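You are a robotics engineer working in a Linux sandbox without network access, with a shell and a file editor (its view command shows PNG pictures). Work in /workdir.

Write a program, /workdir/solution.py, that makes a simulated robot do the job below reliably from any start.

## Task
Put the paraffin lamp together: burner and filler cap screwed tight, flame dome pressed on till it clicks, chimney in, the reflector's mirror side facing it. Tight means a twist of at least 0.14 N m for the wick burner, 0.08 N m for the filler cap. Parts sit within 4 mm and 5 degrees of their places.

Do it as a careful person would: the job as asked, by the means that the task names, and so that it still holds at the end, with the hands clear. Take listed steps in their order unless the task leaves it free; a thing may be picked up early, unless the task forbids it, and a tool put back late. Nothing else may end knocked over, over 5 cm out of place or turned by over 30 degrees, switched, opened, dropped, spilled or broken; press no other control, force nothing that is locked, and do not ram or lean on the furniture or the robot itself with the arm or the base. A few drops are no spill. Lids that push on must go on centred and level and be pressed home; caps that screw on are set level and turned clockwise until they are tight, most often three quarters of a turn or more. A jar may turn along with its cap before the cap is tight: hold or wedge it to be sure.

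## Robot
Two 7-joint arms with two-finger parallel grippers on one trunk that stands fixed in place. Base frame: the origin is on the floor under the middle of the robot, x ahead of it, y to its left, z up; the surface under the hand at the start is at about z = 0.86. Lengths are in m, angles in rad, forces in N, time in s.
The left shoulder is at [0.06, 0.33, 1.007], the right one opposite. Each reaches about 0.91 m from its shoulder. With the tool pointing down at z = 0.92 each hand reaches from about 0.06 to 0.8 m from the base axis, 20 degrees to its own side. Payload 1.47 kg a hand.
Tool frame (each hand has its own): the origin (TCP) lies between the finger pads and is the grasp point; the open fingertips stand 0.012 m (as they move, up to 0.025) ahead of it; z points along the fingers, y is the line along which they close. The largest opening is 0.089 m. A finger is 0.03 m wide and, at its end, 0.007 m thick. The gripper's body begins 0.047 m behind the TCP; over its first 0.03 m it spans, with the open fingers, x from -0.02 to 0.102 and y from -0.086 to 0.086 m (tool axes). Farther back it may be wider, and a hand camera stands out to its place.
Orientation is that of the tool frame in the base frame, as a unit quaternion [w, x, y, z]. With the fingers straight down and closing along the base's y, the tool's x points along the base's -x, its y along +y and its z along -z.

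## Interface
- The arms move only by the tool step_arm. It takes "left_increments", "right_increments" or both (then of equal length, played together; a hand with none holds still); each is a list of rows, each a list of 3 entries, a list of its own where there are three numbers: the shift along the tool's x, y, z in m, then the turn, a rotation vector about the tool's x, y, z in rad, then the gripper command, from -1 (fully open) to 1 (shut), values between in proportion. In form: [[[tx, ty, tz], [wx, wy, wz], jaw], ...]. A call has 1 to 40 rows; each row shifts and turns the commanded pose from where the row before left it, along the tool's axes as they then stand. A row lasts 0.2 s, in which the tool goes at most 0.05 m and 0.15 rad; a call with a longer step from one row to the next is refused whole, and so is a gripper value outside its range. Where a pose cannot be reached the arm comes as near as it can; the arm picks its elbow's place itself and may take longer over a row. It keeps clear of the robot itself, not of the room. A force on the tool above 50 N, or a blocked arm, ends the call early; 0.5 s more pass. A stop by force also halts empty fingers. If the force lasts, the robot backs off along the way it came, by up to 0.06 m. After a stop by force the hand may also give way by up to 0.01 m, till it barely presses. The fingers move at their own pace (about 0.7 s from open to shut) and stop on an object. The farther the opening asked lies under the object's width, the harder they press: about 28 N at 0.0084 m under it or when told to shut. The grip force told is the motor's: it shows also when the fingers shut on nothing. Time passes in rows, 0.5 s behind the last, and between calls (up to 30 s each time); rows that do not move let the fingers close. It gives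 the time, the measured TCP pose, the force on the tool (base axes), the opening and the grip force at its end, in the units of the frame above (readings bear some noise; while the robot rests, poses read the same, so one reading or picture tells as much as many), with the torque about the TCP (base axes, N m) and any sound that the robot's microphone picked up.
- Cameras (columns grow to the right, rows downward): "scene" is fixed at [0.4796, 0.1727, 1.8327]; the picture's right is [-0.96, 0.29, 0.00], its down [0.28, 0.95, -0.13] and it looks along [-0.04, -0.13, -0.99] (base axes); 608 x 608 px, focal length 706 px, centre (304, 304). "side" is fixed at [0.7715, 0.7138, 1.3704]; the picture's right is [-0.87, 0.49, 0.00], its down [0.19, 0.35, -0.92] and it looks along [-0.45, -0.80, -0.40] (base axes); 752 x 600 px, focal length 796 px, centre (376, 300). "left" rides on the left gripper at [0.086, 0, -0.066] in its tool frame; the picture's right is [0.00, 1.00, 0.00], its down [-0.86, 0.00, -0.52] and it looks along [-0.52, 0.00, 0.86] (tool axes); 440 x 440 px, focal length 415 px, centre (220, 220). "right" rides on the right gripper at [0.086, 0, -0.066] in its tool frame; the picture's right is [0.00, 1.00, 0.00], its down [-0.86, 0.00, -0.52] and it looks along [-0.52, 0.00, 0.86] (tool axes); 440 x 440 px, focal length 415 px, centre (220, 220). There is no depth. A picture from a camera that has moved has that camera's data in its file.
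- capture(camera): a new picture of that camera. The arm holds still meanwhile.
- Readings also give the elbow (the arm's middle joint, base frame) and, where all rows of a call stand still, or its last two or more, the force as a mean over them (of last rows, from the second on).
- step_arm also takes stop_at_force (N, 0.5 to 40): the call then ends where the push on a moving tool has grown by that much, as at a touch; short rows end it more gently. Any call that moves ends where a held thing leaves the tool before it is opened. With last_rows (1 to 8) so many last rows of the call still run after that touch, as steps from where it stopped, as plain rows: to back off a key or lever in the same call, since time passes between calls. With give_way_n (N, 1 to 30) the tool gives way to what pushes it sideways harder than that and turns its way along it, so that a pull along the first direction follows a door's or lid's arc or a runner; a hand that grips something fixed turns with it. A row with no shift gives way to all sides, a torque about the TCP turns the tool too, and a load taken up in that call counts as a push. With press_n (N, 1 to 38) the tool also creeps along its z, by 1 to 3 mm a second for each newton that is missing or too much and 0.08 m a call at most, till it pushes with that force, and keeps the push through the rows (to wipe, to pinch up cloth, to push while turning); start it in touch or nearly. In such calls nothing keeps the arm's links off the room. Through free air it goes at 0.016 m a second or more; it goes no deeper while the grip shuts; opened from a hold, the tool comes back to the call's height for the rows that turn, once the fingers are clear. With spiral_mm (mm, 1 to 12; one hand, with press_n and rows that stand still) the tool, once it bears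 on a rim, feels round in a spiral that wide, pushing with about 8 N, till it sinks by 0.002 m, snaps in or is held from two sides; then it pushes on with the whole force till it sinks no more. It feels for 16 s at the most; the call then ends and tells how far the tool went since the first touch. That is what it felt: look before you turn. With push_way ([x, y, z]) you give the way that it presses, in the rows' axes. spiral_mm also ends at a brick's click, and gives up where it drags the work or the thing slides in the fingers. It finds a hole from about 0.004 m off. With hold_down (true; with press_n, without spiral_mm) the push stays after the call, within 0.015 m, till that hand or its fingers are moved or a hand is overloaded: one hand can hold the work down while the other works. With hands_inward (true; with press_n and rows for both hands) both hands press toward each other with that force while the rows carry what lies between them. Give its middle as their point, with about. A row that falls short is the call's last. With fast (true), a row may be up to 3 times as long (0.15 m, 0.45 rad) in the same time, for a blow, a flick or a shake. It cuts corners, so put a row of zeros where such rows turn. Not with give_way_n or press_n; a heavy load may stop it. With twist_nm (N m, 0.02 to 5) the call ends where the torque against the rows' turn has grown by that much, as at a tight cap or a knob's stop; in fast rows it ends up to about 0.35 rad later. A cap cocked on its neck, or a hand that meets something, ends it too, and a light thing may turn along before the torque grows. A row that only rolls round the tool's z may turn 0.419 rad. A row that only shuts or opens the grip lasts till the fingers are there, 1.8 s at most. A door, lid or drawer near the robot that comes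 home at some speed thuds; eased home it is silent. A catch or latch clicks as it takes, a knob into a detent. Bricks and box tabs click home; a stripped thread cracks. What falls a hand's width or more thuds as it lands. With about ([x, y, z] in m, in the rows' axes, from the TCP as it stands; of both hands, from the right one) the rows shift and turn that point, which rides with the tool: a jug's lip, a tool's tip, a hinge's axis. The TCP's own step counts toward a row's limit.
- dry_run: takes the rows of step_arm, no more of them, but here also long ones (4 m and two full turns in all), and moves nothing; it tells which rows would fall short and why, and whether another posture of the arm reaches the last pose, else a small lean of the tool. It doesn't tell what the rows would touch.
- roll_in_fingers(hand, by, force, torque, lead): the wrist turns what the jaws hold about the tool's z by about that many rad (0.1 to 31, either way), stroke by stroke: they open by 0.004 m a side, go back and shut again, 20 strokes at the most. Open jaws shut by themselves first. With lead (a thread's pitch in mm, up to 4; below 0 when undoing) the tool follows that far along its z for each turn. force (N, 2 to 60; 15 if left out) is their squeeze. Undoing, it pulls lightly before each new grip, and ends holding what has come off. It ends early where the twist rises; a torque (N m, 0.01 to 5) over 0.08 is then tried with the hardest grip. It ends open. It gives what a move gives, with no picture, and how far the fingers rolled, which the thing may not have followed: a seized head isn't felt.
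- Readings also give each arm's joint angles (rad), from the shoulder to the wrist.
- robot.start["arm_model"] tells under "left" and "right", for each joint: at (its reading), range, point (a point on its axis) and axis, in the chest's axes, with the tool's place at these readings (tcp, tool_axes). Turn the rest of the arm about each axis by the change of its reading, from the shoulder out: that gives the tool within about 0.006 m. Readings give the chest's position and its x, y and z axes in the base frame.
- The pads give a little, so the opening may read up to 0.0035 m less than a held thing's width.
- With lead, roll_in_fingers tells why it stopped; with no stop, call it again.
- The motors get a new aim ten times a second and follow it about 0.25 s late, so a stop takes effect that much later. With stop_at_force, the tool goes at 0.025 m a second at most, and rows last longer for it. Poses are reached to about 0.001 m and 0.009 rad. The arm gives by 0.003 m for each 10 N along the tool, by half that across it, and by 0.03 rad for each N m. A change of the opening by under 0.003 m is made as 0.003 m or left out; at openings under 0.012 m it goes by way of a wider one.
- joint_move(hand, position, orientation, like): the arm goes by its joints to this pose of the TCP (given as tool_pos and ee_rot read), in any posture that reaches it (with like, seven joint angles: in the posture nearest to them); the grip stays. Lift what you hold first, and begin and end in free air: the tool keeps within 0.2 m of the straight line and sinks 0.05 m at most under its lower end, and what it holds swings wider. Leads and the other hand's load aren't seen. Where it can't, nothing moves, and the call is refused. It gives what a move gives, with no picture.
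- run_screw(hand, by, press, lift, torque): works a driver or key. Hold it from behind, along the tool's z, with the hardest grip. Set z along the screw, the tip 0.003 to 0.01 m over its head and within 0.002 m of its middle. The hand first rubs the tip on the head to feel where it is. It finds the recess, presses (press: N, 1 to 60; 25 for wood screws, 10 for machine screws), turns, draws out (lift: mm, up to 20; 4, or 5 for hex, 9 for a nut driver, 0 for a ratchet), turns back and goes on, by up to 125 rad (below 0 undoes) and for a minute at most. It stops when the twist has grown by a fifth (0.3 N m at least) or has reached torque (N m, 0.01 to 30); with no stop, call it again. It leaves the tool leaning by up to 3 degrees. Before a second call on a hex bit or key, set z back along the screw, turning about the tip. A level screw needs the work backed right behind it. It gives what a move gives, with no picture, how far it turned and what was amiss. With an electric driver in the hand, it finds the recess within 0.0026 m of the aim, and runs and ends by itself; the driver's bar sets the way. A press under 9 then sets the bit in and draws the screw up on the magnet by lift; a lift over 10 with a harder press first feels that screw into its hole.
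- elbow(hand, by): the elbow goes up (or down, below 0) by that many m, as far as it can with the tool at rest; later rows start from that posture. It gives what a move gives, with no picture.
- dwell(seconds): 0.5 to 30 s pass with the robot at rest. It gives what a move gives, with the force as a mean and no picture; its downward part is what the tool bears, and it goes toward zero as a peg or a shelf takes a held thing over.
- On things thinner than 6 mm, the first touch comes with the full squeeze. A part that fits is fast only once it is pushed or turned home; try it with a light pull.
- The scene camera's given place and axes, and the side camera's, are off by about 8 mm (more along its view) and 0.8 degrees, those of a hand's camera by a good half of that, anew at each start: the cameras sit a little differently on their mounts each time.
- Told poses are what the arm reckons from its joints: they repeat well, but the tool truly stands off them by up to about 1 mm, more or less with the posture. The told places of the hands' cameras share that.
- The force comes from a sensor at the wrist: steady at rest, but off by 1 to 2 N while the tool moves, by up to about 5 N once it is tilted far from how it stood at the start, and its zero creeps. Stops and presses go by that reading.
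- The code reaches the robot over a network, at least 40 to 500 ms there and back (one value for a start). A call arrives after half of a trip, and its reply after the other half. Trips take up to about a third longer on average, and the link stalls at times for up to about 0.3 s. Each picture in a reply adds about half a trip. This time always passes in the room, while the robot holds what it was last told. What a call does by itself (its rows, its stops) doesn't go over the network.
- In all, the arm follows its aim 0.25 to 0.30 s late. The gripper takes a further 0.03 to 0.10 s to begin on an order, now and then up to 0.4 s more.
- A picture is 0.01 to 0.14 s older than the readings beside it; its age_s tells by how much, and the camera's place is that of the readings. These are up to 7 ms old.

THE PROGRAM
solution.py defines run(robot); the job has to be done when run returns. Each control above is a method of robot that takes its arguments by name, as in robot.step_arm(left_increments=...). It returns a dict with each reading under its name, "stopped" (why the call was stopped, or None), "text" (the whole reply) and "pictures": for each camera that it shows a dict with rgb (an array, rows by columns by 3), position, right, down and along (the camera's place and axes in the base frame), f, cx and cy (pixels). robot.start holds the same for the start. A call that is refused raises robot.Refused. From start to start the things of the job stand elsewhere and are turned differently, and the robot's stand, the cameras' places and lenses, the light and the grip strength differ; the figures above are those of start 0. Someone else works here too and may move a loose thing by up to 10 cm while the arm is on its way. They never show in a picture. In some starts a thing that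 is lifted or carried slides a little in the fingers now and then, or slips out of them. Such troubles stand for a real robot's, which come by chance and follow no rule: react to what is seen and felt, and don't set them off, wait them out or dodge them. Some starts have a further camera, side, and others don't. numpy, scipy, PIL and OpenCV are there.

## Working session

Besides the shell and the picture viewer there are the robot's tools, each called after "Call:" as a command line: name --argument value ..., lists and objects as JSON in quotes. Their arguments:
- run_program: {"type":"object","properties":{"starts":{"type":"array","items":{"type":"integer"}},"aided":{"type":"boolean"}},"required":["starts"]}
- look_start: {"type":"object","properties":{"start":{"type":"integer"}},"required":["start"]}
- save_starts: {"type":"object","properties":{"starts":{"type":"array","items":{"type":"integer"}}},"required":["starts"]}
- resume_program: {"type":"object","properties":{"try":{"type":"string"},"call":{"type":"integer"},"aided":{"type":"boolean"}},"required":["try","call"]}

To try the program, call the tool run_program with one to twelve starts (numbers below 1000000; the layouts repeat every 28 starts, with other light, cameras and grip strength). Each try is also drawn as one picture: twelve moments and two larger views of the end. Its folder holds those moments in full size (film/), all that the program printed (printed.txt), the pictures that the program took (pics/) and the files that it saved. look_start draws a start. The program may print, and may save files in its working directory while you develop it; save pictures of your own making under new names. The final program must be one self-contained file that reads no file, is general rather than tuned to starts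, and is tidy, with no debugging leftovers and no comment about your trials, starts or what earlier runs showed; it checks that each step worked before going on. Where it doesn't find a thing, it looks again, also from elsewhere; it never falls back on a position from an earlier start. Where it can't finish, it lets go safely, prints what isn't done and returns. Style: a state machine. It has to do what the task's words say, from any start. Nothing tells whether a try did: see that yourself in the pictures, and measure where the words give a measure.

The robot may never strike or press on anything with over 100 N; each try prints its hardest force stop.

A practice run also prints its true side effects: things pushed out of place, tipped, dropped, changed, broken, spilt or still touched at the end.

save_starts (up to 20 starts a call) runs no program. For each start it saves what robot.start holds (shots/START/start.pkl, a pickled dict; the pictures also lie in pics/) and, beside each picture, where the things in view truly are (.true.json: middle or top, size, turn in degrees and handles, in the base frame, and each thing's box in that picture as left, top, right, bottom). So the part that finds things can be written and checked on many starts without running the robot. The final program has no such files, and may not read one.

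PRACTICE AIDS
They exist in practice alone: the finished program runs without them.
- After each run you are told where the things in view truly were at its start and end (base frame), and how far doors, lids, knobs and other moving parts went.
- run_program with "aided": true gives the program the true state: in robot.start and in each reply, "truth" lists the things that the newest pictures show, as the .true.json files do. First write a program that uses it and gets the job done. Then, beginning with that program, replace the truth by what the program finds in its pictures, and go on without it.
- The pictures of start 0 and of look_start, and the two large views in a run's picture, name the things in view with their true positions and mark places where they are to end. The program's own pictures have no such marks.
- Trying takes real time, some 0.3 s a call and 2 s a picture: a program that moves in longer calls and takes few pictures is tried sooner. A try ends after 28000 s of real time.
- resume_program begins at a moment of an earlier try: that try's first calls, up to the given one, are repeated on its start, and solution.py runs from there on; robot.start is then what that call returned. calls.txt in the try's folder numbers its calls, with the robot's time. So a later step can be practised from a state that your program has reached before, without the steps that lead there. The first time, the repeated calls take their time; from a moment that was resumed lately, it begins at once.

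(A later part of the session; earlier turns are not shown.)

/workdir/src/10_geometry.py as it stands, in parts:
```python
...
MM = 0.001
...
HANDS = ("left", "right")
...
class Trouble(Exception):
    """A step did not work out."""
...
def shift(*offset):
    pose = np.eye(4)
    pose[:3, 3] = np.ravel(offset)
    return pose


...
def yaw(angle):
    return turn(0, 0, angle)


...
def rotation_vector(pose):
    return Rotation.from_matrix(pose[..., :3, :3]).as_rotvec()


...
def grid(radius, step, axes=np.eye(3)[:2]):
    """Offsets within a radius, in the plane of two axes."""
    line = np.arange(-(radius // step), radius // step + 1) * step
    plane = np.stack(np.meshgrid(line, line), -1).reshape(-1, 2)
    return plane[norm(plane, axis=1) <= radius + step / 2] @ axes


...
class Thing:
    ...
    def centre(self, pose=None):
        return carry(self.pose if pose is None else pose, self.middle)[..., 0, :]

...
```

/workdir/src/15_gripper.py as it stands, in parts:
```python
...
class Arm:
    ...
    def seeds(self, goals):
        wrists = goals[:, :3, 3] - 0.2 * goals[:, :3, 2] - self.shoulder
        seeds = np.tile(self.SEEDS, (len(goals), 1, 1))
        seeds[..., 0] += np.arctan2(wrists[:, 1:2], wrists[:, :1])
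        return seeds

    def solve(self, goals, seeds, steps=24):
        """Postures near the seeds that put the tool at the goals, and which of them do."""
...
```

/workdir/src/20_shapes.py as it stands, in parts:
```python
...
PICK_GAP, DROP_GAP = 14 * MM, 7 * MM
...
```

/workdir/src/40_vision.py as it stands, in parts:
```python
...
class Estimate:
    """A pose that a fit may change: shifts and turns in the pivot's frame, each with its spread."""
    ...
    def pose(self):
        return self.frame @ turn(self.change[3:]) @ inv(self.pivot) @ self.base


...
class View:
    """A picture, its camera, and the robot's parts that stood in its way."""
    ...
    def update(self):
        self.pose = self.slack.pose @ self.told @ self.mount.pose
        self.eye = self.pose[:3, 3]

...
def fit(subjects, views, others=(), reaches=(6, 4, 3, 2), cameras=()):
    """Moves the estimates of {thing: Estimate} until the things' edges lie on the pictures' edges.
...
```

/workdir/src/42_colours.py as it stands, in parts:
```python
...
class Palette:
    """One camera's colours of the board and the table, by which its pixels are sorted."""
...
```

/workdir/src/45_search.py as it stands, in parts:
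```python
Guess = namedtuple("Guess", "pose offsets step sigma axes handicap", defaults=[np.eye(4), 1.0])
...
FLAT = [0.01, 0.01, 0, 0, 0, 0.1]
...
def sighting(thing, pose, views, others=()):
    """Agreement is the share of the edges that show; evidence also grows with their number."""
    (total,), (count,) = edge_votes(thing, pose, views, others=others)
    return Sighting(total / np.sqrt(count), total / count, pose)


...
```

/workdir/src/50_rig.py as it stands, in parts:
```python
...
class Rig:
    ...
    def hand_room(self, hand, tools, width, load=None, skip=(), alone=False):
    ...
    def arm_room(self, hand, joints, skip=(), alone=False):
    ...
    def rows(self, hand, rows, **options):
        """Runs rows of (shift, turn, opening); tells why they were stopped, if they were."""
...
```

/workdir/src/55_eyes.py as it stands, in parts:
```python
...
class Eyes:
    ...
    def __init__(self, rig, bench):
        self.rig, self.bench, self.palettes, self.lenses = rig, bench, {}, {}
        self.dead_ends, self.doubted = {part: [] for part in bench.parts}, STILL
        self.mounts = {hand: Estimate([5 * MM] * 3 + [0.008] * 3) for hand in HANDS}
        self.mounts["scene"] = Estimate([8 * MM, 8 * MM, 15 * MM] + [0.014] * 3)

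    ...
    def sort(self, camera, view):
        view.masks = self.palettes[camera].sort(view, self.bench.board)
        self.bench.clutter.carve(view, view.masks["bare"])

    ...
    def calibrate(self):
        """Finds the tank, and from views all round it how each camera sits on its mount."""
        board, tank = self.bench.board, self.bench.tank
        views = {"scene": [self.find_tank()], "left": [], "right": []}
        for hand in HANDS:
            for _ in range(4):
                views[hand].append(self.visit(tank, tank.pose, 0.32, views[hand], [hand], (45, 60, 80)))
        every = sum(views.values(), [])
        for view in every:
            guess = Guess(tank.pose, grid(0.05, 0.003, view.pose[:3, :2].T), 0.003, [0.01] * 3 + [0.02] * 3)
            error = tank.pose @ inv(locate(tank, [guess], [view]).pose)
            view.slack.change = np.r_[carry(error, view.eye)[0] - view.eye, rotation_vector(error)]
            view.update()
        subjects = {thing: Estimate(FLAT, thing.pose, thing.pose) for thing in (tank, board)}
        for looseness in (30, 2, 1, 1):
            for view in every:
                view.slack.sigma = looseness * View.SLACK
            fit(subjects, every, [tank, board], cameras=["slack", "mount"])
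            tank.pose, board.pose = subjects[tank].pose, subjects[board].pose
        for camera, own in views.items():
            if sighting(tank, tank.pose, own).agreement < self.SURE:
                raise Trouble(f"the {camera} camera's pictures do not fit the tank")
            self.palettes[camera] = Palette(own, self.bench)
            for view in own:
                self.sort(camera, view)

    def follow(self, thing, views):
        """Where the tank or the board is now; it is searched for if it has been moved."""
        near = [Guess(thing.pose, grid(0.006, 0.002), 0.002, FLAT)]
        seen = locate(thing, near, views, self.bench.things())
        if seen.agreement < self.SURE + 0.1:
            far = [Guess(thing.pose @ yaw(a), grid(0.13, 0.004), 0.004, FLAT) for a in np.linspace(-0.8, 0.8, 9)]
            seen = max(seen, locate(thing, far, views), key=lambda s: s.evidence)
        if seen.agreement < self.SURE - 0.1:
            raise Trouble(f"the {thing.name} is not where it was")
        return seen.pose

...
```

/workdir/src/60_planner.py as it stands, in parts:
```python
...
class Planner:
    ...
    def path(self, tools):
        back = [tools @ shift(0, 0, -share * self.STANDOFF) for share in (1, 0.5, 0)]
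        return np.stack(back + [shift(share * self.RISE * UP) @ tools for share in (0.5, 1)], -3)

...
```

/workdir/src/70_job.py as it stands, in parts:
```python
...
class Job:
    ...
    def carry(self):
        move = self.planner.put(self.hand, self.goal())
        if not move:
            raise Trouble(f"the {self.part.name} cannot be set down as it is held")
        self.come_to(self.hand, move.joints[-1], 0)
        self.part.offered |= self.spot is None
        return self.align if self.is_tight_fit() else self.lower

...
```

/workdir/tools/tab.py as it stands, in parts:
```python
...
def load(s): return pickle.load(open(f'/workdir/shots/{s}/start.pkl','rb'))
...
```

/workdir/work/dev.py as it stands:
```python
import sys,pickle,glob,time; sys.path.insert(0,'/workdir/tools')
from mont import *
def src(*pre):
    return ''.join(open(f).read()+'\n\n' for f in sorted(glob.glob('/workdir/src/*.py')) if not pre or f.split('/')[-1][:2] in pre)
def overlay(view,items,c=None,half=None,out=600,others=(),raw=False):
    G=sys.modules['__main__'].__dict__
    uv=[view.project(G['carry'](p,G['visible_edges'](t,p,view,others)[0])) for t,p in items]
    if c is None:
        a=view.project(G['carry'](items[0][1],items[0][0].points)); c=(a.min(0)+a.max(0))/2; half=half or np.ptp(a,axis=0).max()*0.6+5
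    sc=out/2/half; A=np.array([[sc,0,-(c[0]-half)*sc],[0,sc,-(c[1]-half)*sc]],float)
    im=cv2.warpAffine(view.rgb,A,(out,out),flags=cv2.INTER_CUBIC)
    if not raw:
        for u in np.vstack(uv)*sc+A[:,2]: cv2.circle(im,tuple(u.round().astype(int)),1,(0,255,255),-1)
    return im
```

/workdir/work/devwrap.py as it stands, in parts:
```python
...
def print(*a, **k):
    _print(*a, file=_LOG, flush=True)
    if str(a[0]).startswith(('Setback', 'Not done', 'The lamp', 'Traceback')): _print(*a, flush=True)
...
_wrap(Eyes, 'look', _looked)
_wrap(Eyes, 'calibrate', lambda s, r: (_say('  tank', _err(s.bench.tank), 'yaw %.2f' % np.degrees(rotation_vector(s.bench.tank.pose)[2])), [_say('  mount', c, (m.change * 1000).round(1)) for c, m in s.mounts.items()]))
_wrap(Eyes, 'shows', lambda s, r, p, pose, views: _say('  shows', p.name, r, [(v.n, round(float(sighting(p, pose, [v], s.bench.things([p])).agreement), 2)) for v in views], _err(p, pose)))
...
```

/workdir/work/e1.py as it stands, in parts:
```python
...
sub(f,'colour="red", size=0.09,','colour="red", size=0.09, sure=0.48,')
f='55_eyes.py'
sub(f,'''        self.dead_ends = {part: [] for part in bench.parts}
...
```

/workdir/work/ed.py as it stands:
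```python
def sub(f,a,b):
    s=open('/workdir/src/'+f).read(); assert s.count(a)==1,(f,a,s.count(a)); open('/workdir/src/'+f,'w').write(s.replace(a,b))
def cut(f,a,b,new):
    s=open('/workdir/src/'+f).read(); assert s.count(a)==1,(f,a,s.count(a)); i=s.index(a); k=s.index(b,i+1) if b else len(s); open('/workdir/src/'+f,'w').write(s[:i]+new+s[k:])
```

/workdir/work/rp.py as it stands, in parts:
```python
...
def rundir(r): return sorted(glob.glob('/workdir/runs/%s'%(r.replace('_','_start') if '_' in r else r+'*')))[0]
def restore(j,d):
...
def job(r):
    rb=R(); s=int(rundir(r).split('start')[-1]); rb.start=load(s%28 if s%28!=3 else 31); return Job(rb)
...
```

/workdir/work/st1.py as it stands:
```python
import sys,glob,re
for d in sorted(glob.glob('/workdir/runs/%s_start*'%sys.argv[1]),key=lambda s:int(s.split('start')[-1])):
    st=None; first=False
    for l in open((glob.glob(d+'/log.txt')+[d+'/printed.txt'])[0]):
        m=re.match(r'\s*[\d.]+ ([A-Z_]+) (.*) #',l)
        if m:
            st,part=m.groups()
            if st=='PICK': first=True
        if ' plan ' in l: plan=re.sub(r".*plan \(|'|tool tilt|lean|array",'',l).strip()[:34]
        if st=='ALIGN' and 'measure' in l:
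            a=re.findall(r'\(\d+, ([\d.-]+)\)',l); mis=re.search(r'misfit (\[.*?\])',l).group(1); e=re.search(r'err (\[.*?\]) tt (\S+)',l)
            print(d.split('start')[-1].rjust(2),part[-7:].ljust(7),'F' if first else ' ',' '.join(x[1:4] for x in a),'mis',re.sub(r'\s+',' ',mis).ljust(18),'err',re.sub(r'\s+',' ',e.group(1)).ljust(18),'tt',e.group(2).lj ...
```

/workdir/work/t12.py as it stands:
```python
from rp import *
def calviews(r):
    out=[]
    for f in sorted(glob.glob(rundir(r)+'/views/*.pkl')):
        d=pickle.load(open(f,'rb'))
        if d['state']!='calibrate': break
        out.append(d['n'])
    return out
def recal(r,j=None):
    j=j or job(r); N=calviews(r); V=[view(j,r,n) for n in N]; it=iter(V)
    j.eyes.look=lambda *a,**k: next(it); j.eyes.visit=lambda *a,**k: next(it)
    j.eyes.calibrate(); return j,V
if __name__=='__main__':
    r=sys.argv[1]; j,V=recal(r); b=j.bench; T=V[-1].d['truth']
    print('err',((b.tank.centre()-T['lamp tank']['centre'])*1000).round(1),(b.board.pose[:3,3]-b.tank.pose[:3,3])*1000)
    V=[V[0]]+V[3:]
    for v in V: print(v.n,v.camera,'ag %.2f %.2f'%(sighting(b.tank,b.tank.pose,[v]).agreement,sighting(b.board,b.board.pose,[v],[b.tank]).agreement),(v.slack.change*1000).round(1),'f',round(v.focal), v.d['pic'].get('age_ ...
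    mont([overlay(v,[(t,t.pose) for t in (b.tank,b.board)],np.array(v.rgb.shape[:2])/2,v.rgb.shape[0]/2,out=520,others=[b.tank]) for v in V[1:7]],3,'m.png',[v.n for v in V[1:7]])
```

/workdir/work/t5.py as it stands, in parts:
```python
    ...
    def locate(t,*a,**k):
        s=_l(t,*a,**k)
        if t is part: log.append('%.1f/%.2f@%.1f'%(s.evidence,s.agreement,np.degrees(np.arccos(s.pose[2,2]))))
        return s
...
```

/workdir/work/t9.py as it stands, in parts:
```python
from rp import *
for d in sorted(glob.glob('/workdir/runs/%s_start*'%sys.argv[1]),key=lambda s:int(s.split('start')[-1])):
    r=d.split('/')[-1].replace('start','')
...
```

View /workdir/work/m.png

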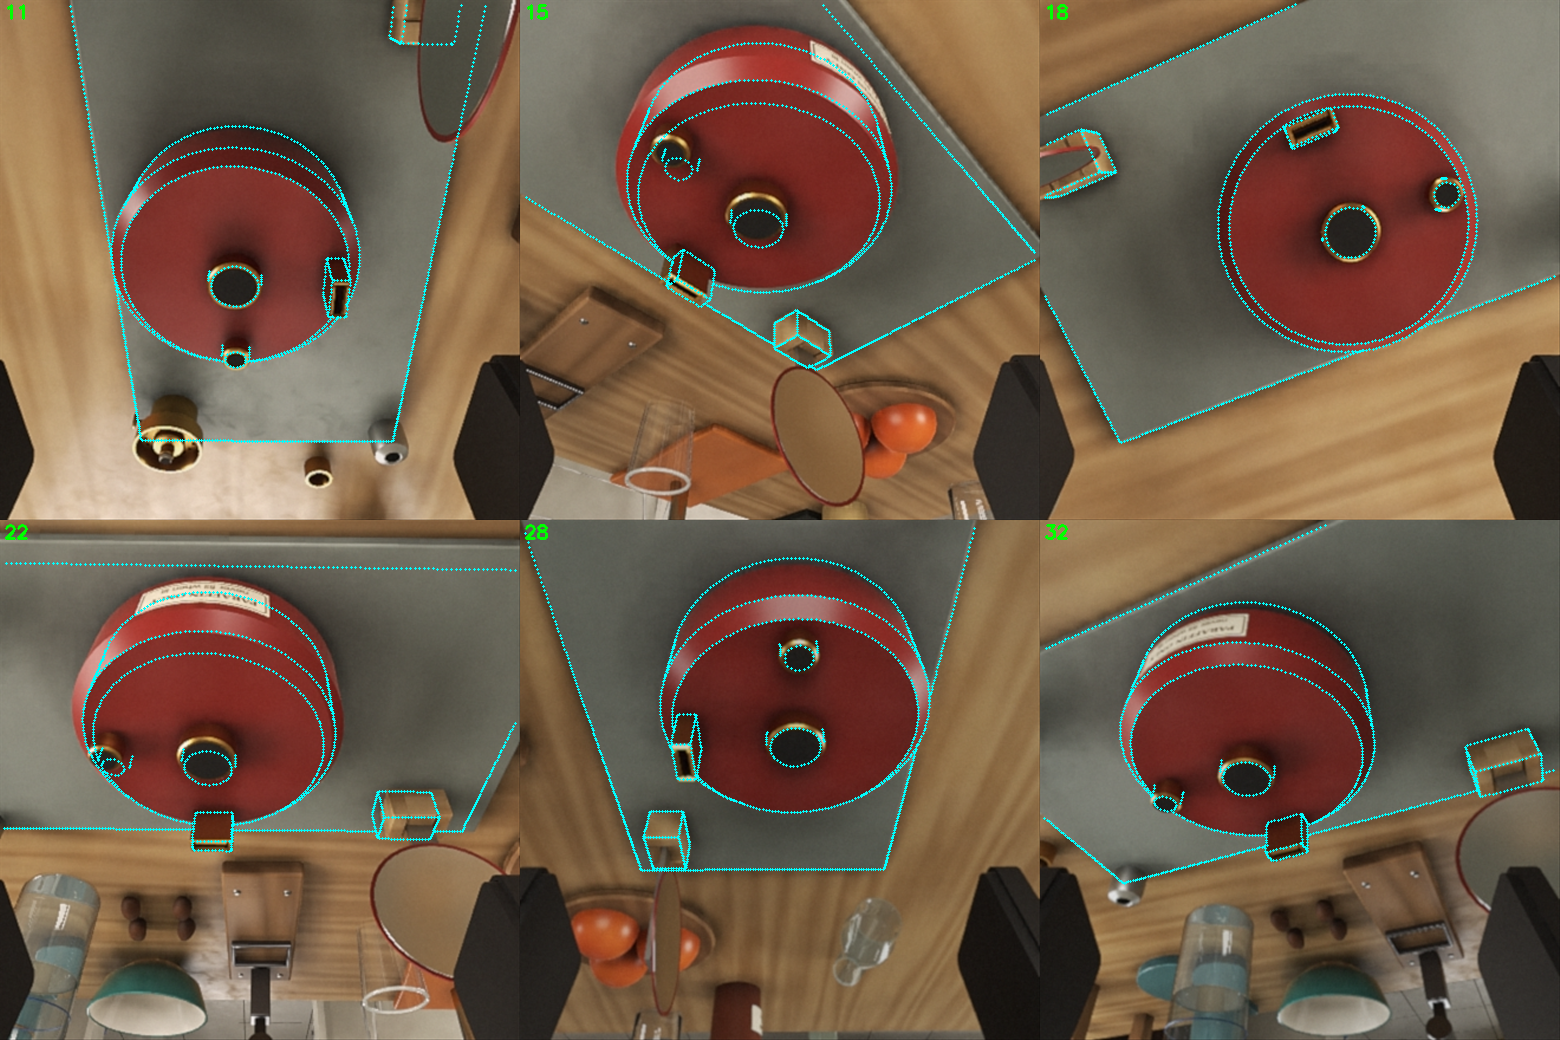

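```bash
cd /workdir/work && cat > t13.py <<'EOF'
from t12 import *
for d in sorted(glob.glob('/workdir/runs/'+sys.argv[1]),key=lambda s:int(s.split('start')[-1])):
    r=d.split('/')[-1].replace('start',''); t0=time.time()
    try: j,V=recal(r)
    except Trouble as e: print(r,e); continue
    b=j.bench; T=V[-1].d['truth']; V=[V[0]]+V[3:]
    print(r.ljust(7),'err',((b.tank.centre()-T['lamp tank']['centre'])*1000).round(1),'yaw %.2f'%np.degrees(rotation_vector(b.tank.pose)[2]),'ag',' '.join('%.0f'%(100*sighting(b.tank,b.tank.pose,[v]).agreement) for v in V),'slack %.1f'%max(norm(v.slack.change[:3])*1000 for v in V),'L',(j.eyes.mounts['left'].change*1000).round(0),'R',(j.eyes.mounts['right'].change*1000).round(0),'%.0fs'%(time.time()-t0),flush=True)
EOF
export OMP_NUM_THREADS=1; python t13.py '015*' > o1.txt & python t13.py '016*' > o2.txt; wait; cat o1.txt o2.txt
```

```text
015_0   err [ 0.3 -0.3 -0.7] yaw -0.04 ag 68 71 67 62 73 70 63 65 70 slack 0.8 L [-0.  0.  3. -2. -3. -2.] R [-2. -3.  5. -6. -8.  3.] 10s
015_1   err [-0.1  0.5 -0.7] yaw 0.06 ag 74 70 69 68 72 68 62 67 56 slack 1.1 L [-1. -4.  4. -6. -7. -5.] R [-5.  0. -9. -5.  1. 14.] 10s
015_2   err [ 0.7 -0.3 -0.7] yaw -0.10 ag 72 77 71 70 71 75 67 72 74 slack 1.2 L [ -0.   1.   3.  -1.  -3. -14.] R [-4. -3.  8.  2. -9. -1.] 10s
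015_4   err [ 0.3 -0.  -0.7] yaw -0.01 ag 63 68 67 69 70 69 62 63 68 slack 0.8 L [ 1. -0.  2.  1.  3. -6.] R [-3.  2.  2. -5.  8. -1.] 10s
015_5   err [ 0.2 -0.2 -0.7] yaw -0.14 ag 68 73 69 71 73 71 68 62 75 slack 1.1 L [ -5.  -1.  -5. -12.  -1.  -4.] R [  1.  -1.  -5.  -3.   1. -10.] 10s
015_7   err [ 0.   0.  -0.6] yaw -0.02 ag 64 72 72 69 73 69 67 69 70 slack 0.7 L [-3. -2. -2. -2. -5. -4.] R [-1. -2. -8.  0.  7.  7.] 10s
015_8   err [ 0.3  0.5 -0.7] yaw -0.18 ag 68 76 70 70 76 68 65 65 68 slack 1.0 L [ 2.  7. -4.  3. -5.  2.] R [ 2.  1. -3.  0. -5.  5.] 11s
015_9   err [ 2.4  1.1 -0.7] yaw 0.04 ag 72 71 24 67 68 64 59 65 68 slack 10.6 L [  1.   3.   8.  -4.   2. -11.] R [ 1.  3.  1. -1.  4. -3.] 10s
015_10  err [ 0.   0.8 -0.7] yaw -0.13 ag 73 73 70 56 73 73 66 68 64 slack 0.9 L [ -0.  -2.   8.  -9.  -1. -10.] R [ -3.   1.  -3.  -1. -10.  -6.] 10s
015_11  err [ 0.3 -0.5 -0.7] yaw -0.01 ag 68 61 71 62 64 69 65 67 66 slack 0.8 L [ 3. -3. -7.  9. 10. -1.] R [-5. -4. -2. -2. -1. -8.] 10s
015_12  err [ 0.7 -0.4 -0.7] yaw -0.24 ag 72 71 68 63 73 73 72 70 72 slack 1.0 L [ -1.   2. -10.  -3.  -0.  -5.] R [-1.  1. -1.  1.  1.  4.] 10s
015_14  err [ 0.3 -0.1 -0.7] yaw -0.09 ag 71 77 71 71 70 66 63 64 70 slack 1.0 L [-4.  4.  2. -7.  2.  6.] R [-1. -2. -2. -1.  0. -5.] 11s
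016_9   err [ 3.4  2.2 -0.7] yaw -0.65 ag 71 65 25 73 32 62 59 66 62 slack 10.1 L [ 2.  3.  3. -3.  2. -3.] R [ 3.  3.  1. -1. -1.  6.] 10s
016_13  err [ 0.1 -0.7 -0.7] yaw -0.23 ag 69 66 69 71 69 67 62 72 64 slack 0.7 L [ 0. -1. -0.  1.  5.  4.] R [-0. -1.  6. -3.  1.  2.] 10s
016_18  err [ 0.8 -0.3 -0.6] yaw -0.31 ag 65 65 67 69 61 66 65 72 65 slack 1.1 L [-2.  4.  0.  3. 11.  5.] R [-3.  1.  3.  0. -2.  1.] 10s
016_21  err [ 0.1 -0.  -0.6] yaw -0.06 ag 66 61 62 67 67 69 63 72 64 slack 0.9 L [  3.  -2.  -6.   4. -10.   6.] R [-4. -0. -3. -4.  3. -1.] 10s
016_27  err [ 0.1 -0.9 -0.7] yaw -0.32 ag 72 55 65 72 62 76 63 76 66 slack 1.1 L [-3.  4. -4. -3. -3.  3.] R [ 1. -0. -2.  8. -6.  7.] 10s
016_31  err [ 0.4 -0.6 -0.7] yaw 0.00 ag 71 65 68 67 64 68 65 73 68 slack 0.7 L [-1.  1. -8. -6.  2.  1.] R [ -1.  -6. -11.   0.   5.  -2.] 10s
```

```bash
cd /workdir/work && cat > e3.py <<'EOF'
from ed import *
f='55_eyes.py'
sub(f,"Estimate([5 * MM] * 3 + [0.008] * 3) for","Estimate([5 * MM, 5 * MM, 9 * MM] + [0.008] * 3) for")
cut(f,"        for view in every:\n            guess = Guess(tank.pose, grid(0.05","    def follow",'''        for view in every:
            guesses = [Guess(shift(depth * view.pose[:3, 2]) @ tank.pose, grid(0.04, 0.003, view.pose[:3, :2].T), 0.003,
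                             [0.01] * 3 + [0.02] * 3) for depth in np.arange(-3, 4) * 8 * MM]
            error = tank.pose @ inv(locate(tank, guesses, [view], keep=3).pose)
            view.slack.change = np.r_[carry(error, view.eye)[0] - view.eye, rotation_vector(error)]
            view.update()
        subjects = {thing: Estimate(FLAT, thing.pose, thing.pose) for thing in (tank, board)}
        for looseness in (30, 2, 1, 1):
            for view in every:
                view.slack.sigma = looseness * View.SLACK
            fit(subjects, every, [tank, board], cameras=["slack", "mount"])
            tank.pose, board.pose = subjects[tank].pose, subjects[board].pose
        if any(norm(view.slack.change[:3]) > 4 * MM or sighting(tank, tank.pose, [view]).agreement < self.SURE
               for view in every):
            raise Trouble("the pictures of the tank do not fit together")
        for camera, own in views.items():
            self.palettes[camera] = Palette(own, self.bench)
            for view in own:
                self.sort(camera, view)

''')
EOF
python e3.py; export OMP_NUM_THREADS=1; python t13.py '015_start[189]' > o1.txt & python t13.py '016*' > o2.txt; wait; cat o1.txt o2.txt; grep -n "SCREW wick" -A3 ../runs/016_start21/log.txt | head -1; grep -v "stop: T\|twists\|SURVEY\|RECOVER" ../runs/016_start21/log.txt | sed -n '6,75p' | cut -c1-170
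```

```text
015_1   err [-0.1  0.5 -0.7] yaw 0.06 ag 74 70 69 68 72 68 62 67 56 slack 1.1 L [-1. -4.  4. -7. -7. -5.] R [-5.  0. -9. -5.  1. 14.] 13s
015_8   err [ 0.3  0.5 -0.7] yaw -0.18 ag 68 76 70 70 76 68 65 65 68 slack 1.0 L [ 2.  7. -4.  3. -5.  2.] R [ 2.  1. -3.  0. -5.  5.] 14s
015_9   err [ 0.5  0.5 -0.7] yaw -0.10 ag 72 71 68 67 68 64 59 65 68 slack 1.3 L [ 1.  6. 12.  1.  4. -7.] R [ 2.  3.  1. -1.  2.  1.] 14s
016_9   err [ 0.3  0.6 -0.7] yaw -0.47 ag 72 65 68 73 66 62 59 66 62 slack 1.0 L [ 2.  6. 12.  0.  3. -3.] R [ 3.  3.  1. -2. -1.  5.] 13s
016_13  err [ 0.1 -0.7 -0.7] yaw -0.24 ag 69 66 69 71 69 67 62 72 64 slack 0.7 L [ 0. -1. -0.  1.  5.  4.] R [-0. -1.  6. -3.  1.  3.] 13s
016_18  err [ 0.8 -0.3 -0.6] yaw -0.31 ag 65 65 67 69 61 66 65 72 65 slack 1.1 L [-2.  4.  0.  3. 11.  5.] R [-3.  1.  3.  0. -2.  1.] 13s
016_21  err [ 0.  -0.  -0.6] yaw -0.06 ag 66 61 62 67 67 69 63 72 64 slack 1.0 L [  3.  -2.  -6.   4. -10.   6.] R [-4. -0. -3. -4.  3. -1.] 13s
016_27  err [ 0.1 -0.9 -0.7] yaw -0.33 ag 72 55 65 72 62 76 63 77 66 slack 1.1 L [-3.  4. -4. -3. -3.  3.] R [ 1. -0. -2.  8. -6.  7.] 13s
016_31  err [ 0.4 -0.6 -0.7] yaw 0.00 ag 71 65 68 67 64 68 65 73 68 slack 0.8 L [-1.  1. -8. -6.  2.  1.] R [ -1.  -6. -11.   0.   5.  -2.] 13s
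26: 206.1 SCREW wick burner #103 (275 s real)
  96.4   shows chimney True [(45, 0.43), (48, 0.5)] at [0.6258 0.344  0.8878] tilt 96.7 | err [-1.2 -0.   0.8] tt 96
 111.8   shows reflector True [(52, 0.54), (55, 0.62)] at [0.696  0.1298 0.9501] tilt 1.8 | err [ 1.  -0.2  0.1] tt 2
 124.4   shows wick burner True [(59, 0.57), (62, 0.48)] at [ 0.7259 -0.2768  0.8874] tilt 74.2 | err [2.9 2.2 1.4] tt 74
 135.3   shows flame dome True [(65, 0.8), (68, 0.67)] at [ 0.5721 -0.3034  0.8756] tilt 179.9 | err [1.1 1.6 0.6] tt 180
 144.7   shows filler cap True [(71, 0.59), (74, 0.62)] at [ 0.5242 -0.2677  0.8694] tilt 0.9 | err [0.2 1.3 0.4] tt 0
 144.7 CHOOSE wick burner #74 (192 s real)
 144.7   plan ('right', 1.6, 'tool tilt 14', 'lean 75', 0.0576, None)
 144.7 PICK wick burner #74 (194 s real)
 162.6   confirm #82 [-0.6 -3.5 -0.4] at [ 0.7259 -0.2768  0.8874] tilt 74.2 | err [2.9 2.2 1.4] tt 74
 169.8   hold right 0.0577 part in tool [42.1  0.  23.2] [-0.966 -0.    -0.259]
 171.5 CARRY wick burner #86 (219 s real)
 176.1 ALIGN wick burner #89 (225 s real)
 189.2   measure 0.69 [(91, 0.73), (95, 0.59), (99, 0.64)] misfit [ 0.9 53.6  0.9] at [ 0.5985 -0.0247  1.0068] tilt 0.9 | err [2.5 2.3 0.8] tt 2 | tank  err [ 0.8  0.4 -
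 189.2   hold right 0.0577 part in tool [39.8  1.4 23.5] [-0.967 -0.012 -0.253]
 189.2 LOWER wick burner #99 (254 s real)
 203.1 RELEASE wick burner #101 (272 s real)
 203.1   height 0.7 [ 2.7  1.  -0.1]
 206.1 FASTEN wick burner #103 (275 s real)
 206.1 SCREW wick burner #103 (275 s real)
 206.1   stroke ('right', 4.6)
 296.8 CHECK wick burner #140 (418 s real)
 309.3   measure 0.61 [(144, 0.62), (148, 0.58)] misfit [0.2 1.3 0. ] at [ 0.5975 -0.0255  0.9545] tilt 0.0 | err [1.5 1.5 0.5] tt 0 | tank  err [ 0.5 -0.6 -0.6] tt 0
 319.5 CHOOSE filler cap #153 (445 s real)
 319.5   plan ('right', 2.2, 'tool tilt 14', 'lean 15', 0.0266, None)
 319.5 PICK filler cap #153 (446 s real)
 328.6   confirm #159 [-0.2 -1.4 -0.3] at [ 0.5242 -0.2677  0.8694] tilt 0.9 | err [0.2 1.3 0.4] tt 0
Setback: the fingers missed the filler cap.
 360.4   shows filler cap True [(174, 0.46), (178, 0.69)] at [ 0.4613 -0.2801  0.8686] tilt 0.4 | err [ 0.3 -1.1 -0.4] tt 0
 360.4 CHOOSE filler cap #178 (487 s real)
 360.4   plan ('left', 2.3, 'tool tilt 30', 'lean 30', 0.0266, None)
 360.4 PICK filler cap #178 (489 s real)
 375.2   confirm #186 [1.3 1.9 0.1] at [ 0.4613 -0.2801  0.8686] tilt 0.4 | err [ 0.3 -1.1 -0.4] tt 0
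 381.6   hold left 0.0269 part in tool [-17.   -0.   32.3] [ 0.5    0.    -0.866]
 383.1 CARRY filler cap #190 (511 s real)
 386.2 ALIGN filler cap #192 (517 s real)
 393.2    REFUSED joint_move it found no way there; nothing moved
 394.7    REFUSED joint_move it found no way there; nothing moved
 407.1   measure 0.47 [(194, 0.45), (201, 0.49), (205, 0.33)] misfit [ 0.6 50.1  0.3] at [ 0.5964 -0.0836  0.9858] tilt 0.3 | err [-0.6 -0.6  0.8] tt 0 | tank  err [ 0.4 
 407.1   hold left 0.0269 part in tool [-17.2   0.5  32.6] [ 0.501 -0.    -0.865]
 407.1 LOWER filler cap #205 (555 s real)
 415.1 RELEASE filler cap #207 (565 s real)
 415.1   height 0.2 [0.5 0.4 0. ]
 418.3 FASTEN filler cap #209 (569 s real)
 418.3 SCREW filler cap #209 (569 s real)
 418.3   stroke ('right', 0.95)
 555.1 CHECK filler cap #276 (790 s real)
 567.1   measure 0.56 [(280, 0.52), (284, 0.55)] misfit [0.3 0.8 0.1] at [ 0.597  -0.0837  0.9365] tilt 0.1 | err [ 0.  -0.7  0.5] tt 0 | tank  err [ 0.3 -0.9 -0.7] tt 0
 573.6 CHOOSE flame dome #288 (811 s real)
 573.6   plan ('right', 6.6, 'tool tilt 60', 'lean 120', 0.033, array([0.4 , 0.1 , 0.88]))
 573.6 PICK flame dome #288 (816 s real)
 586.0   confirm #293 [-1.3 -2.2  0.1] at [ 0.5721 -0.3034  0.8756] tilt 179.9 | err [1.1 1.6 0.6] tt 180
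 592.0   hold right 0.0325 part in tool [ 5.7  0.  14.3] [-0.866 -0.     0.5  ]
 593.5 CARRY flame dome #297 (836 s real)
 600.8 LOWER flame dome #300 (847 s real)
 605.5 RELEASE flame dome #302 (855 s real)
 605.5   height 2.4 [-0.2  0.5  0.3]
 619.1   shows flame dome True [(308, 0.66), (311, 0.58)] at [0.4199 0.1001 0.8762] tilt 88.6 | err [-0.1  0.1 -0.8] tt 90
 625.4 CHOOSE flame dome #315 (876 s real)
 625.4   plan ('right', 3.7, 'tool tilt 14', 'lean 75', 0.033, None)
 625.4 PICK flame dome #315 (877 s real)
 634.6   confirm #321 [-1.  -0.   0.2] at [0.4199 0.1001 0.8762] tilt 88.6 | err [-0.1  0.1 -0.8] tt 90
 640.0   hold right 0.0325 part in tool [-28.2  -0.   23.7] [ 0.966  0.    -0.259]
 641.5 CARRY flame dome #325 (892 s real)
 645.1 ALIGN flame dome #327 (898 s real)
 657.9   measure 0.6 [(329, 0.57), (333, 0.7), (337, 0.38)] misfit [ 1.6 47.6  0.3] at [ 0.5988 -0.0249  1.0203] tilt 0.3 | err [0.8 0.1 0.3] tt 1 | tank  err [ 1.8  0.3 
 657.9   hold right 0.0325 part in tool [-27.6  -0.9  23.1] [ 0.968  0.    -0.252]
 657.9 LOWER flame dome #337 (926 s real)
 675.2 RELEASE flame dome #343 (952 s real)
 675.2   height -0.3 [-0.2  0.8  0.6]
 678.2 FASTEN flame dome #345 (955 s real)
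```

```bash
cd /workdir/work && grep -B7 -A12 "held thing left" ../runs/016_start21/log.txt | cut -c1-170 | head -24; echo; grep -B8 -A6 "no clear way" ../runs/016_start13/log.txt | cut -c1-170; python st1.py 016 | grep "flector\|chimney" | cut -c1-120; grep -h -A3 "CHECK reflector" ../runs/016*/log.txt | grep measure | cut -c1-170
```

```text
 675.2    #343 step_arm stop: TOUCH heard: None
 675.2 RELEASE flame dome #343 (952 s real)
 675.2   height -0.3 [-0.2  0.8  0.6]
 678.2 FASTEN flame dome #345 (955 s real)
 678.2 PRESS flame dome #345 (955 s real)
 678.2   stroke ('right', 4.6)
 706.1    #364 step_arm stop: None heard: snap
 707.6    #365 step_arm stop: stopped in row 5 (right hand): the held thing left the tool; the commanded pose is now the measured one heard: None
Setback: the right hand did not get through: stopped in row 5 (right hand): the held thing left the tool; the commanded pose is now the measured one.
 707.6 RECOVER flame dome #365 (990 s real)
 707.6 SURVEY flame dome #365 (990 s real)
 713.3 FASTEN flame dome #369 (996 s real)
 713.3 CHECK flame dome #369 (996 s real)
 726.9   measure 0.73 [(375, 0.69), (378, 0.72)] misfit [ 0.1 -1.4  0. ] at [ 0.5982 -0.0262  0.9713] tilt 0.0 | err [ 0.2 -1.2 -1.7] tt 0 | tank  err [ 0.7 -1.5 -0.7] tt
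 726.9 SURVEY flame dome #378 (1012 s real)
 735.7 CHOOSE chimney #382 (1019 s real)
 735.7   plan ('left', 1.2, 'tool tilt 26', 'lean 75', 0.0588, None)
 735.7 PICK chimney #382 (1022 s real)
 746.9   confirm #388 [ 0.8  2.5 -0.2] at [0.6258 0.344  0.8884] tilt 96.7 | err [-1.2  0.   1.4] tt 96
 752.8   hold left 0.0585 part in tool [-46.6  -0.   21.1] [ 0.966 -0.    -0.259]
 754.3 CARRY chimney #392 (1039 s real)

 620.2   hold right 0.0325 part in tool [27.4  0.3 23.2] [-0.965 -0.005 -0.261]
 620.2 LOWER flame dome #315 (900 s real)
 630.2    #317 step_arm stop: TOUCH heard: None
 630.2 RELEASE flame dome #317 (913 s real)
 630.2   height -0.6 [ 0.3 -0.5  1.3]
 633.1 FASTEN flame dome #319 (916 s real)
 633.1 PRESS flame dome #319 (916 s real)
 633.1   stroke ('left', 4.6)
Setback: no clear way for the right arm.
 633.1 RECOVER flame dome #319 (921 s real)
 633.1 SURVEY flame dome #319 (921 s real)
Setback: no clear way for the right arm.
 633.1 RECOVER flame dome #319 (924 s real)
 633.1 SURVEY flame dome #319 (924 s real)
 646.1    REFUSED joint_move it found no way there; nothing moved
 661.9 FASTEN flame dome #328 (954 s real)
 661.9 PRESS flame dome #328 (954 s real)
 661.9   stroke ('left', 4.6)
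 9 flector F .54 .43 .7 mis [ 0.7 41.4 0.4]    err [0.5 0.1 2.5]      tt 0   left, 0.4,  30,  30, 0.0137, None)
13 chimney F .52 .47 .46 mis [ 3.8 46.2 0.4]    err [ 0.2 -0.8 0.4]    tt 1   left, 1.8,  9,  105, 0.037, None)
13 flector F .43 .56 .63 mis [ 0.3 44.5 0.7]    err [-0.1 -0.7 0.6]    tt 0   left, 1.1,  45,  45, 0.0137, None)
18 flector F .57 .63 .78 mis [ 0.8 40.8 0.3]    err [ 0.1 -1.3 -0.1]   tt 0   left, 0.4,  15,  15, 0.0137, None)
21 chimney F .33 .37 .44 mis [ 3.4 47.2 0.6]    err [-0.4 -1.1 0.4]    tt 0   left, 1.2,  26,  75, 0.0588, None)
21 flector F .7 .53 .7 mis [ 3.1 44.6 0.4]    err [-0.4 -1.8 0.7]    tt 0   left, 1.1,  45,  45, 0.0137, None)
27 chimney F .51 .32 .38 mis [ 1.6 43.7 0.5]    err [-0.8 -1.9 -0.1]   tt 0   right, 0.5,  30,  30, 0.0376, None
27 flector F .65 .57 .59 mis [ 1.6 44.8 0.3]    err [-1.5 -2.5 -0.1]   tt 0   left, 0.9,  45,  45, 0.0137, None)
 839.2   measure 0.56 [(424, 0.46), (428, 0.6)] misfit [ 1.1 -0.8  1.1] at [0.6032 0.0238 1.0042] tilt 1.0 | err [-0.8 -0.2  0.2] tt 2 | tank  err [-1.3 -0.1 -0.7] tt 0
 504.4   measure 0.59 [(254, 0.65), (258, 0.52)] misfit [ 0.6 -0.8  1. ] at [0.6032 0.0726 1.0042] tilt 0.7 | err [ 0.2 -1.4  0.2] tt 2 | tank  err [-0.4 -0.7 -0.6] tt 0
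 882.5   measure 0.53 [(458, 0.49), (462, 0.53)] misfit [ 0.7 -0.6  1.1] at [ 0.6525 -0.0267  1.0044] tilt 1.1 | err [-0.5 -0.7  0.4] tt 2 | tank  err [-0.9 -0.9 -0.7] tt
 887.4   measure 0.52 [(452, 0.5), (456, 0.52)] misfit [ 0.3 -0.8  1. ] at [ 0.6016 -0.0273  1.0042] tilt 1.0 | err [-1.4 -2.3  0.2] tt 2 | tank  err [-1.9 -1.7 -0.7] tt 
1280.8   measure 0.65 [(591, 0.63), (595, 0.64)] misfit [ 0.5 -0.3  2.2] at [0.6006 0.0282 1.0045] tilt 2.1 | err [-0.4  3.2  0.5] tt 2 | tank  err [-0.   4.5 -0.7] tt 0
```

```bash
cd /workdir/work && ls ../runs/016_start27/*.pkl | tr '\n' ' '; grep -n "CHOOSE filler" ../runs/016_start27/log.txt | head -3; grep "shows filler" ../runs/016_start27/log.txt | head -3; ls ../runs/016_start27/views | sed -n 10,40p | tr '\n' ' '
```

```text
../runs/016_start27/calls.pkl ../runs/016_start27/state0077.pkl ../runs/016_start27/state0154.pkl ../runs/016_start27/state0182.pkl ../runs/016_start27/state0206.pkl ../runs/016_start27/state0230.pkl ../runs/016_start27/state0254.pkl ../runs/016_start27/state0278.pkl ../runs/016_start27/state0302.pkl ../runs/016_start27/state0326.pkl ../runs/016_start27/state0383.pkl ../runs/016_start27/state0420.pkl ../runs/016_start27/state0458.pkl 33: 338.2 CHOOSE filler cap #154 (492 s real)
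42: 383.1 CHOOSE filler cap #182 (537 s real)
51: 424.7 CHOOSE filler cap #206 (578 s real)
 159.5   shows filler cap True [(73, 0.66), (77, 0.54)] at [0.6846 0.1117 0.881 ] tilt 1.6 | err [-0.4 -0.3 -0. ] tt 0
0033.pkl 0037.pkl 0041.pkl 0045.pkl 0049.pkl 0052.pkl 0056.pkl 0060.pkl 0064.pkl 0067.pkl 0070.pkl 0073.pkl 0077.pkl 0084.pkl 0092.pkl 0097.pkl 0102.pkl 0112.pkl 0146.pkl 0150.pkl 0154.pkl 0158.pkl 0165.pkl 0168.pkl 0172.pkl 0178.pkl 0182.pkl 0186.pkl 0189.pkl 0193.pkl 0196.pkl 
```

```bash
cd /workdir/work && python rp.py 016_27 "[73,77,158,165,168,154]" 3 480
```

```text
(no output)
```

View /workdir/work/m.png

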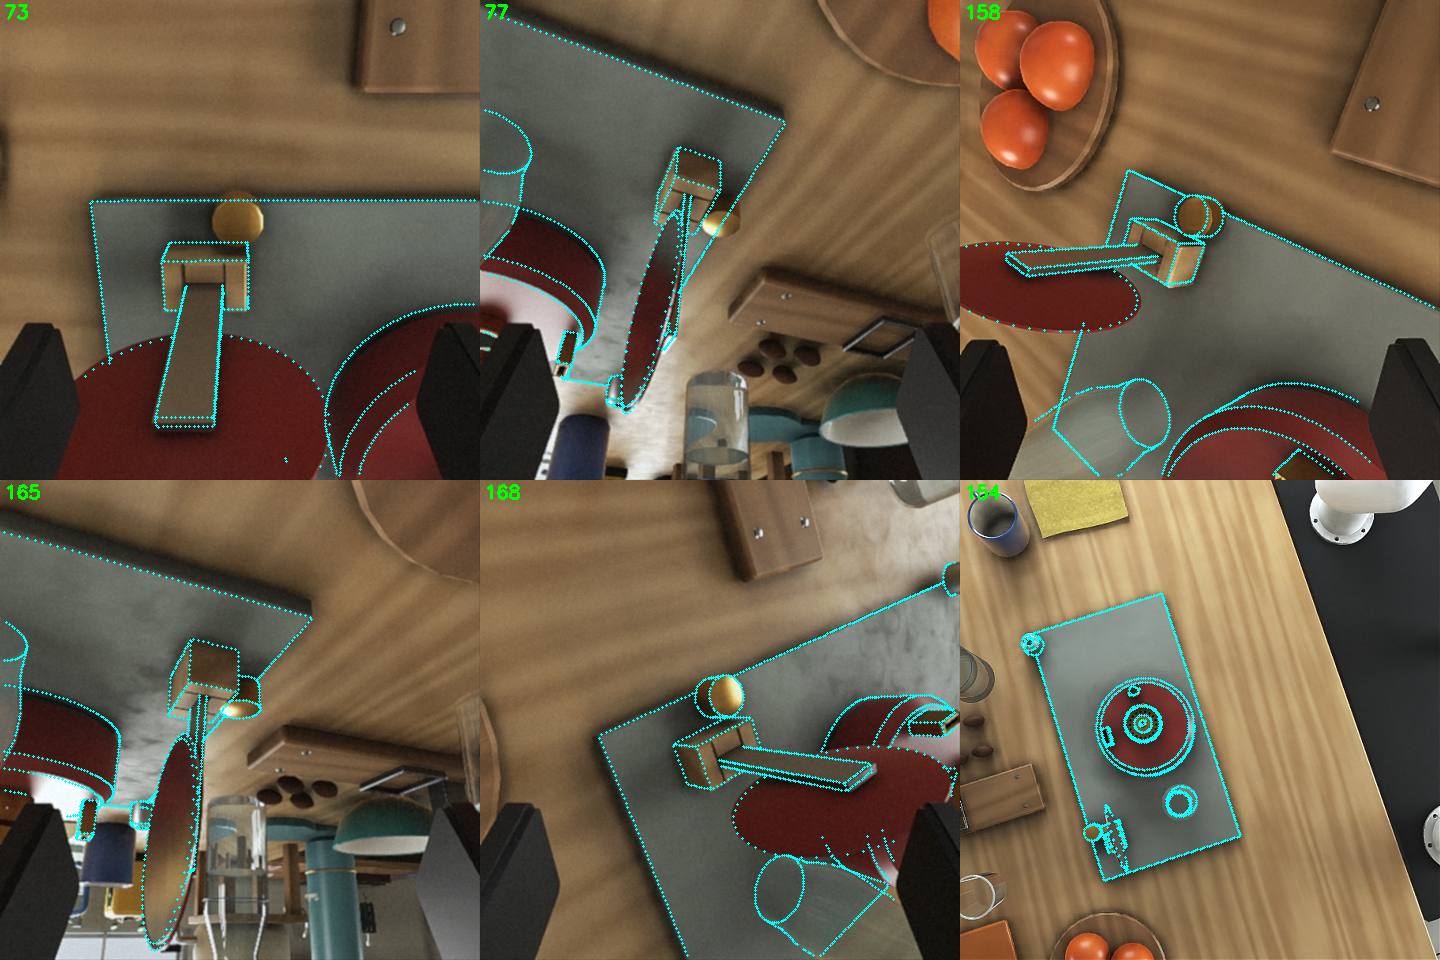

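```bash
cd /workdir/work && cat > t14.py <<'EOF'
from rp import *
def why(j,p,pose,gap=PICK_GAP,top=14):
    rig=j.rig; pl=j.planner; rows=[]
    for n,g in enumerate(p.grasps):
        tools=pose@np.array([yaw(s) for s in p.spins])@g.pose; paths=pl.path(tools)
        for h in HANDS:
            room=np.array([rig.hand_room(h,paths[:,k],g.width+gap,skip=[p],alone=True) for k in range(5)])
            for i in np.flatnonzero(room.min(0)>-0.004):
                arm=rig.arms[h]; ok=[]; ar=[]
                for k in range(5):
                    q,good=arm.solve(np.tile(paths[i,k],(4,1,1)),arm.seeds(paths[i,k][None])[0]); ok.append(int(good.any())); ar.append(rig.arm_room(h,q[good],[p],True).max() if good.any() else -1)
                rows.append((sum(ok)*0.01+min(room[:,i].min(),0.005),h,n,'lean %.0f'%np.degrees(np.arctan2(-g.pose[0,2],-g.pose[2,2])),'w %.0f'%(g.width*1000),'z',tools[i][:3,2].round(2),'y',tools[i][:3,1].round(2),'room',(room[:,i]*1000).round(0),ok,(np.array(ar)*1000).round(0)))
    rows.sort(key=lambda r:-r[0]); print(len(rows))
    for r in rows[:top]: print(*r[1:])
if __name__=='__main__':
    r=sys.argv[1]; j=job(r); restore(j,pickle.load(open(rundir(r)+'/state%04d.pkl'%int(sys.argv[2]),'rb'))); p=j.bench.parts[int(sys.argv[3])]
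    why(j,p,p.pose)
EOF
python t14.py 016_27 182 1; ls ../runs/016_start31/*.pkl | tr '\n' ' '
```

```text
140
left 33 lean -0 w 27 z [-0.02 -0.02 -1.  ] y [ 0.11 -0.99  0.01] room [12. -2. -3. -2.  1.] [1, 1, 1, 1, 1] [91. 60. 30. 52. 75.]
left 32 lean -0 w 27 z [-0.02 -0.02 -1.  ] y [ 0.11 -0.99  0.01] room [ 8. -2. -3. -2.  0.] [1, 1, 1, 1, 1] [87. 56. 27. 48. 71.]
left 22 lean 60 w 27 z [-0.87  0.13 -0.48] y [ 0.16  0.99 -0.02] room [15. 25.  7. 17. 20.] [0, 0, 0, 0, 0] [-1000 -1000 -1000 -1000 -1000]
right 22 lean 60 w 27 z [-0.87  0.13 -0.48] y [ 0.16  0.99 -0.02] room [15. 25.  7. 17. 20.] [0, 0, 0, 0, 0] [-1000 -1000 -1000 -1000 -1000]
left 24 lean 45 w 27 z [-0.66  0.28 -0.7 ] y [ 0.41  0.91 -0.02] room [28. 28.  5. 15. 13.] [0, 0, 0, 0, 0] [-1000 -1000 -1000 -1000 -1000]
right 24 lean 45 w 27 z [-0.66  0.28 -0.7 ] y [ 0.41  0.91 -0.02] room [28. 28.  5. 15. 13.] [0, 0, 0, 0, 0] [-1000 -1000 -1000 -1000 -1000]
left 35 lean -15 w 27 z [-0.28  0.03 -0.96] y [-0.16 -0.99  0.02] room [43. 23.  7. 13. 26.] [0, 0, 0, 0, 0] [-1000 -1000 -1000 -1000 -1000]
right 35 lean -15 w 27 z [-0.28  0.03 -0.96] y [-0.16 -0.99  0.02] room [43. 23.  7. 13. 26.] [0, 0, 0, 0, 0] [-1000 -1000 -1000 -1000 -1000]
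left 37 lean -15 w 27 z [-0.26  0.09 -0.96] y [-0.41 -0.91  0.02] room [40. 23.  8. 14. 26.] [0, 0, 0, 0, 0] [-1000 -1000 -1000 -1000 -1000]
left 37 lean -15 w 27 z [-0.28  0.03 -0.96] y [-0.16 -0.99  0.02] room [44. 25. 11. 15. 27.] [0, 0, 0, 0, 0] [-1000 -1000 -1000 -1000 -1000]
right 37 lean -15 w 27 z [-0.26  0.09 -0.96] y [-0.41 -0.91  0.02] room [40. 23.  8. 14. 26.] [0, 0, 0, 0, 0] [-1000 -1000 -1000 -1000 -1000]
right 37 lean -15 w 27 z [-0.28  0.03 -0.96] y [-0.16 -0.99  0.02] room [44. 25. 11. 15. 27.] [0, 0, 0, 0, 0] [-1000 -1000 -1000 -1000 -1000]
left 39 lean -30 w 27 z [-0.51  0.06 -0.86] y [-0.16 -0.99  0.02] room [45. 31.  7. 18. 27.] [0, 0, 0, 0, 0] [-1000 -1000 -1000 -1000 -1000]
right 39 lean -30 w 27 z [-0.51  0.06 -0.86] y [-0.16 -0.99  0.02] room [45. 31.  7. 18. 27.] [0, 0, 0, 0, 0] [-1000 -1000 -1000 -1000 -1000]
../runs/016_start31/calls.pkl ../runs/016_start31/state0130.pkl ../runs/016_start31/state0247.pkl ../runs/016_start31/state0354.pkl ../runs/016_start31/state0434.pkl ../runs/016_start31/state0517.pkl ../runs/016_start31/state0552.pkl 
```

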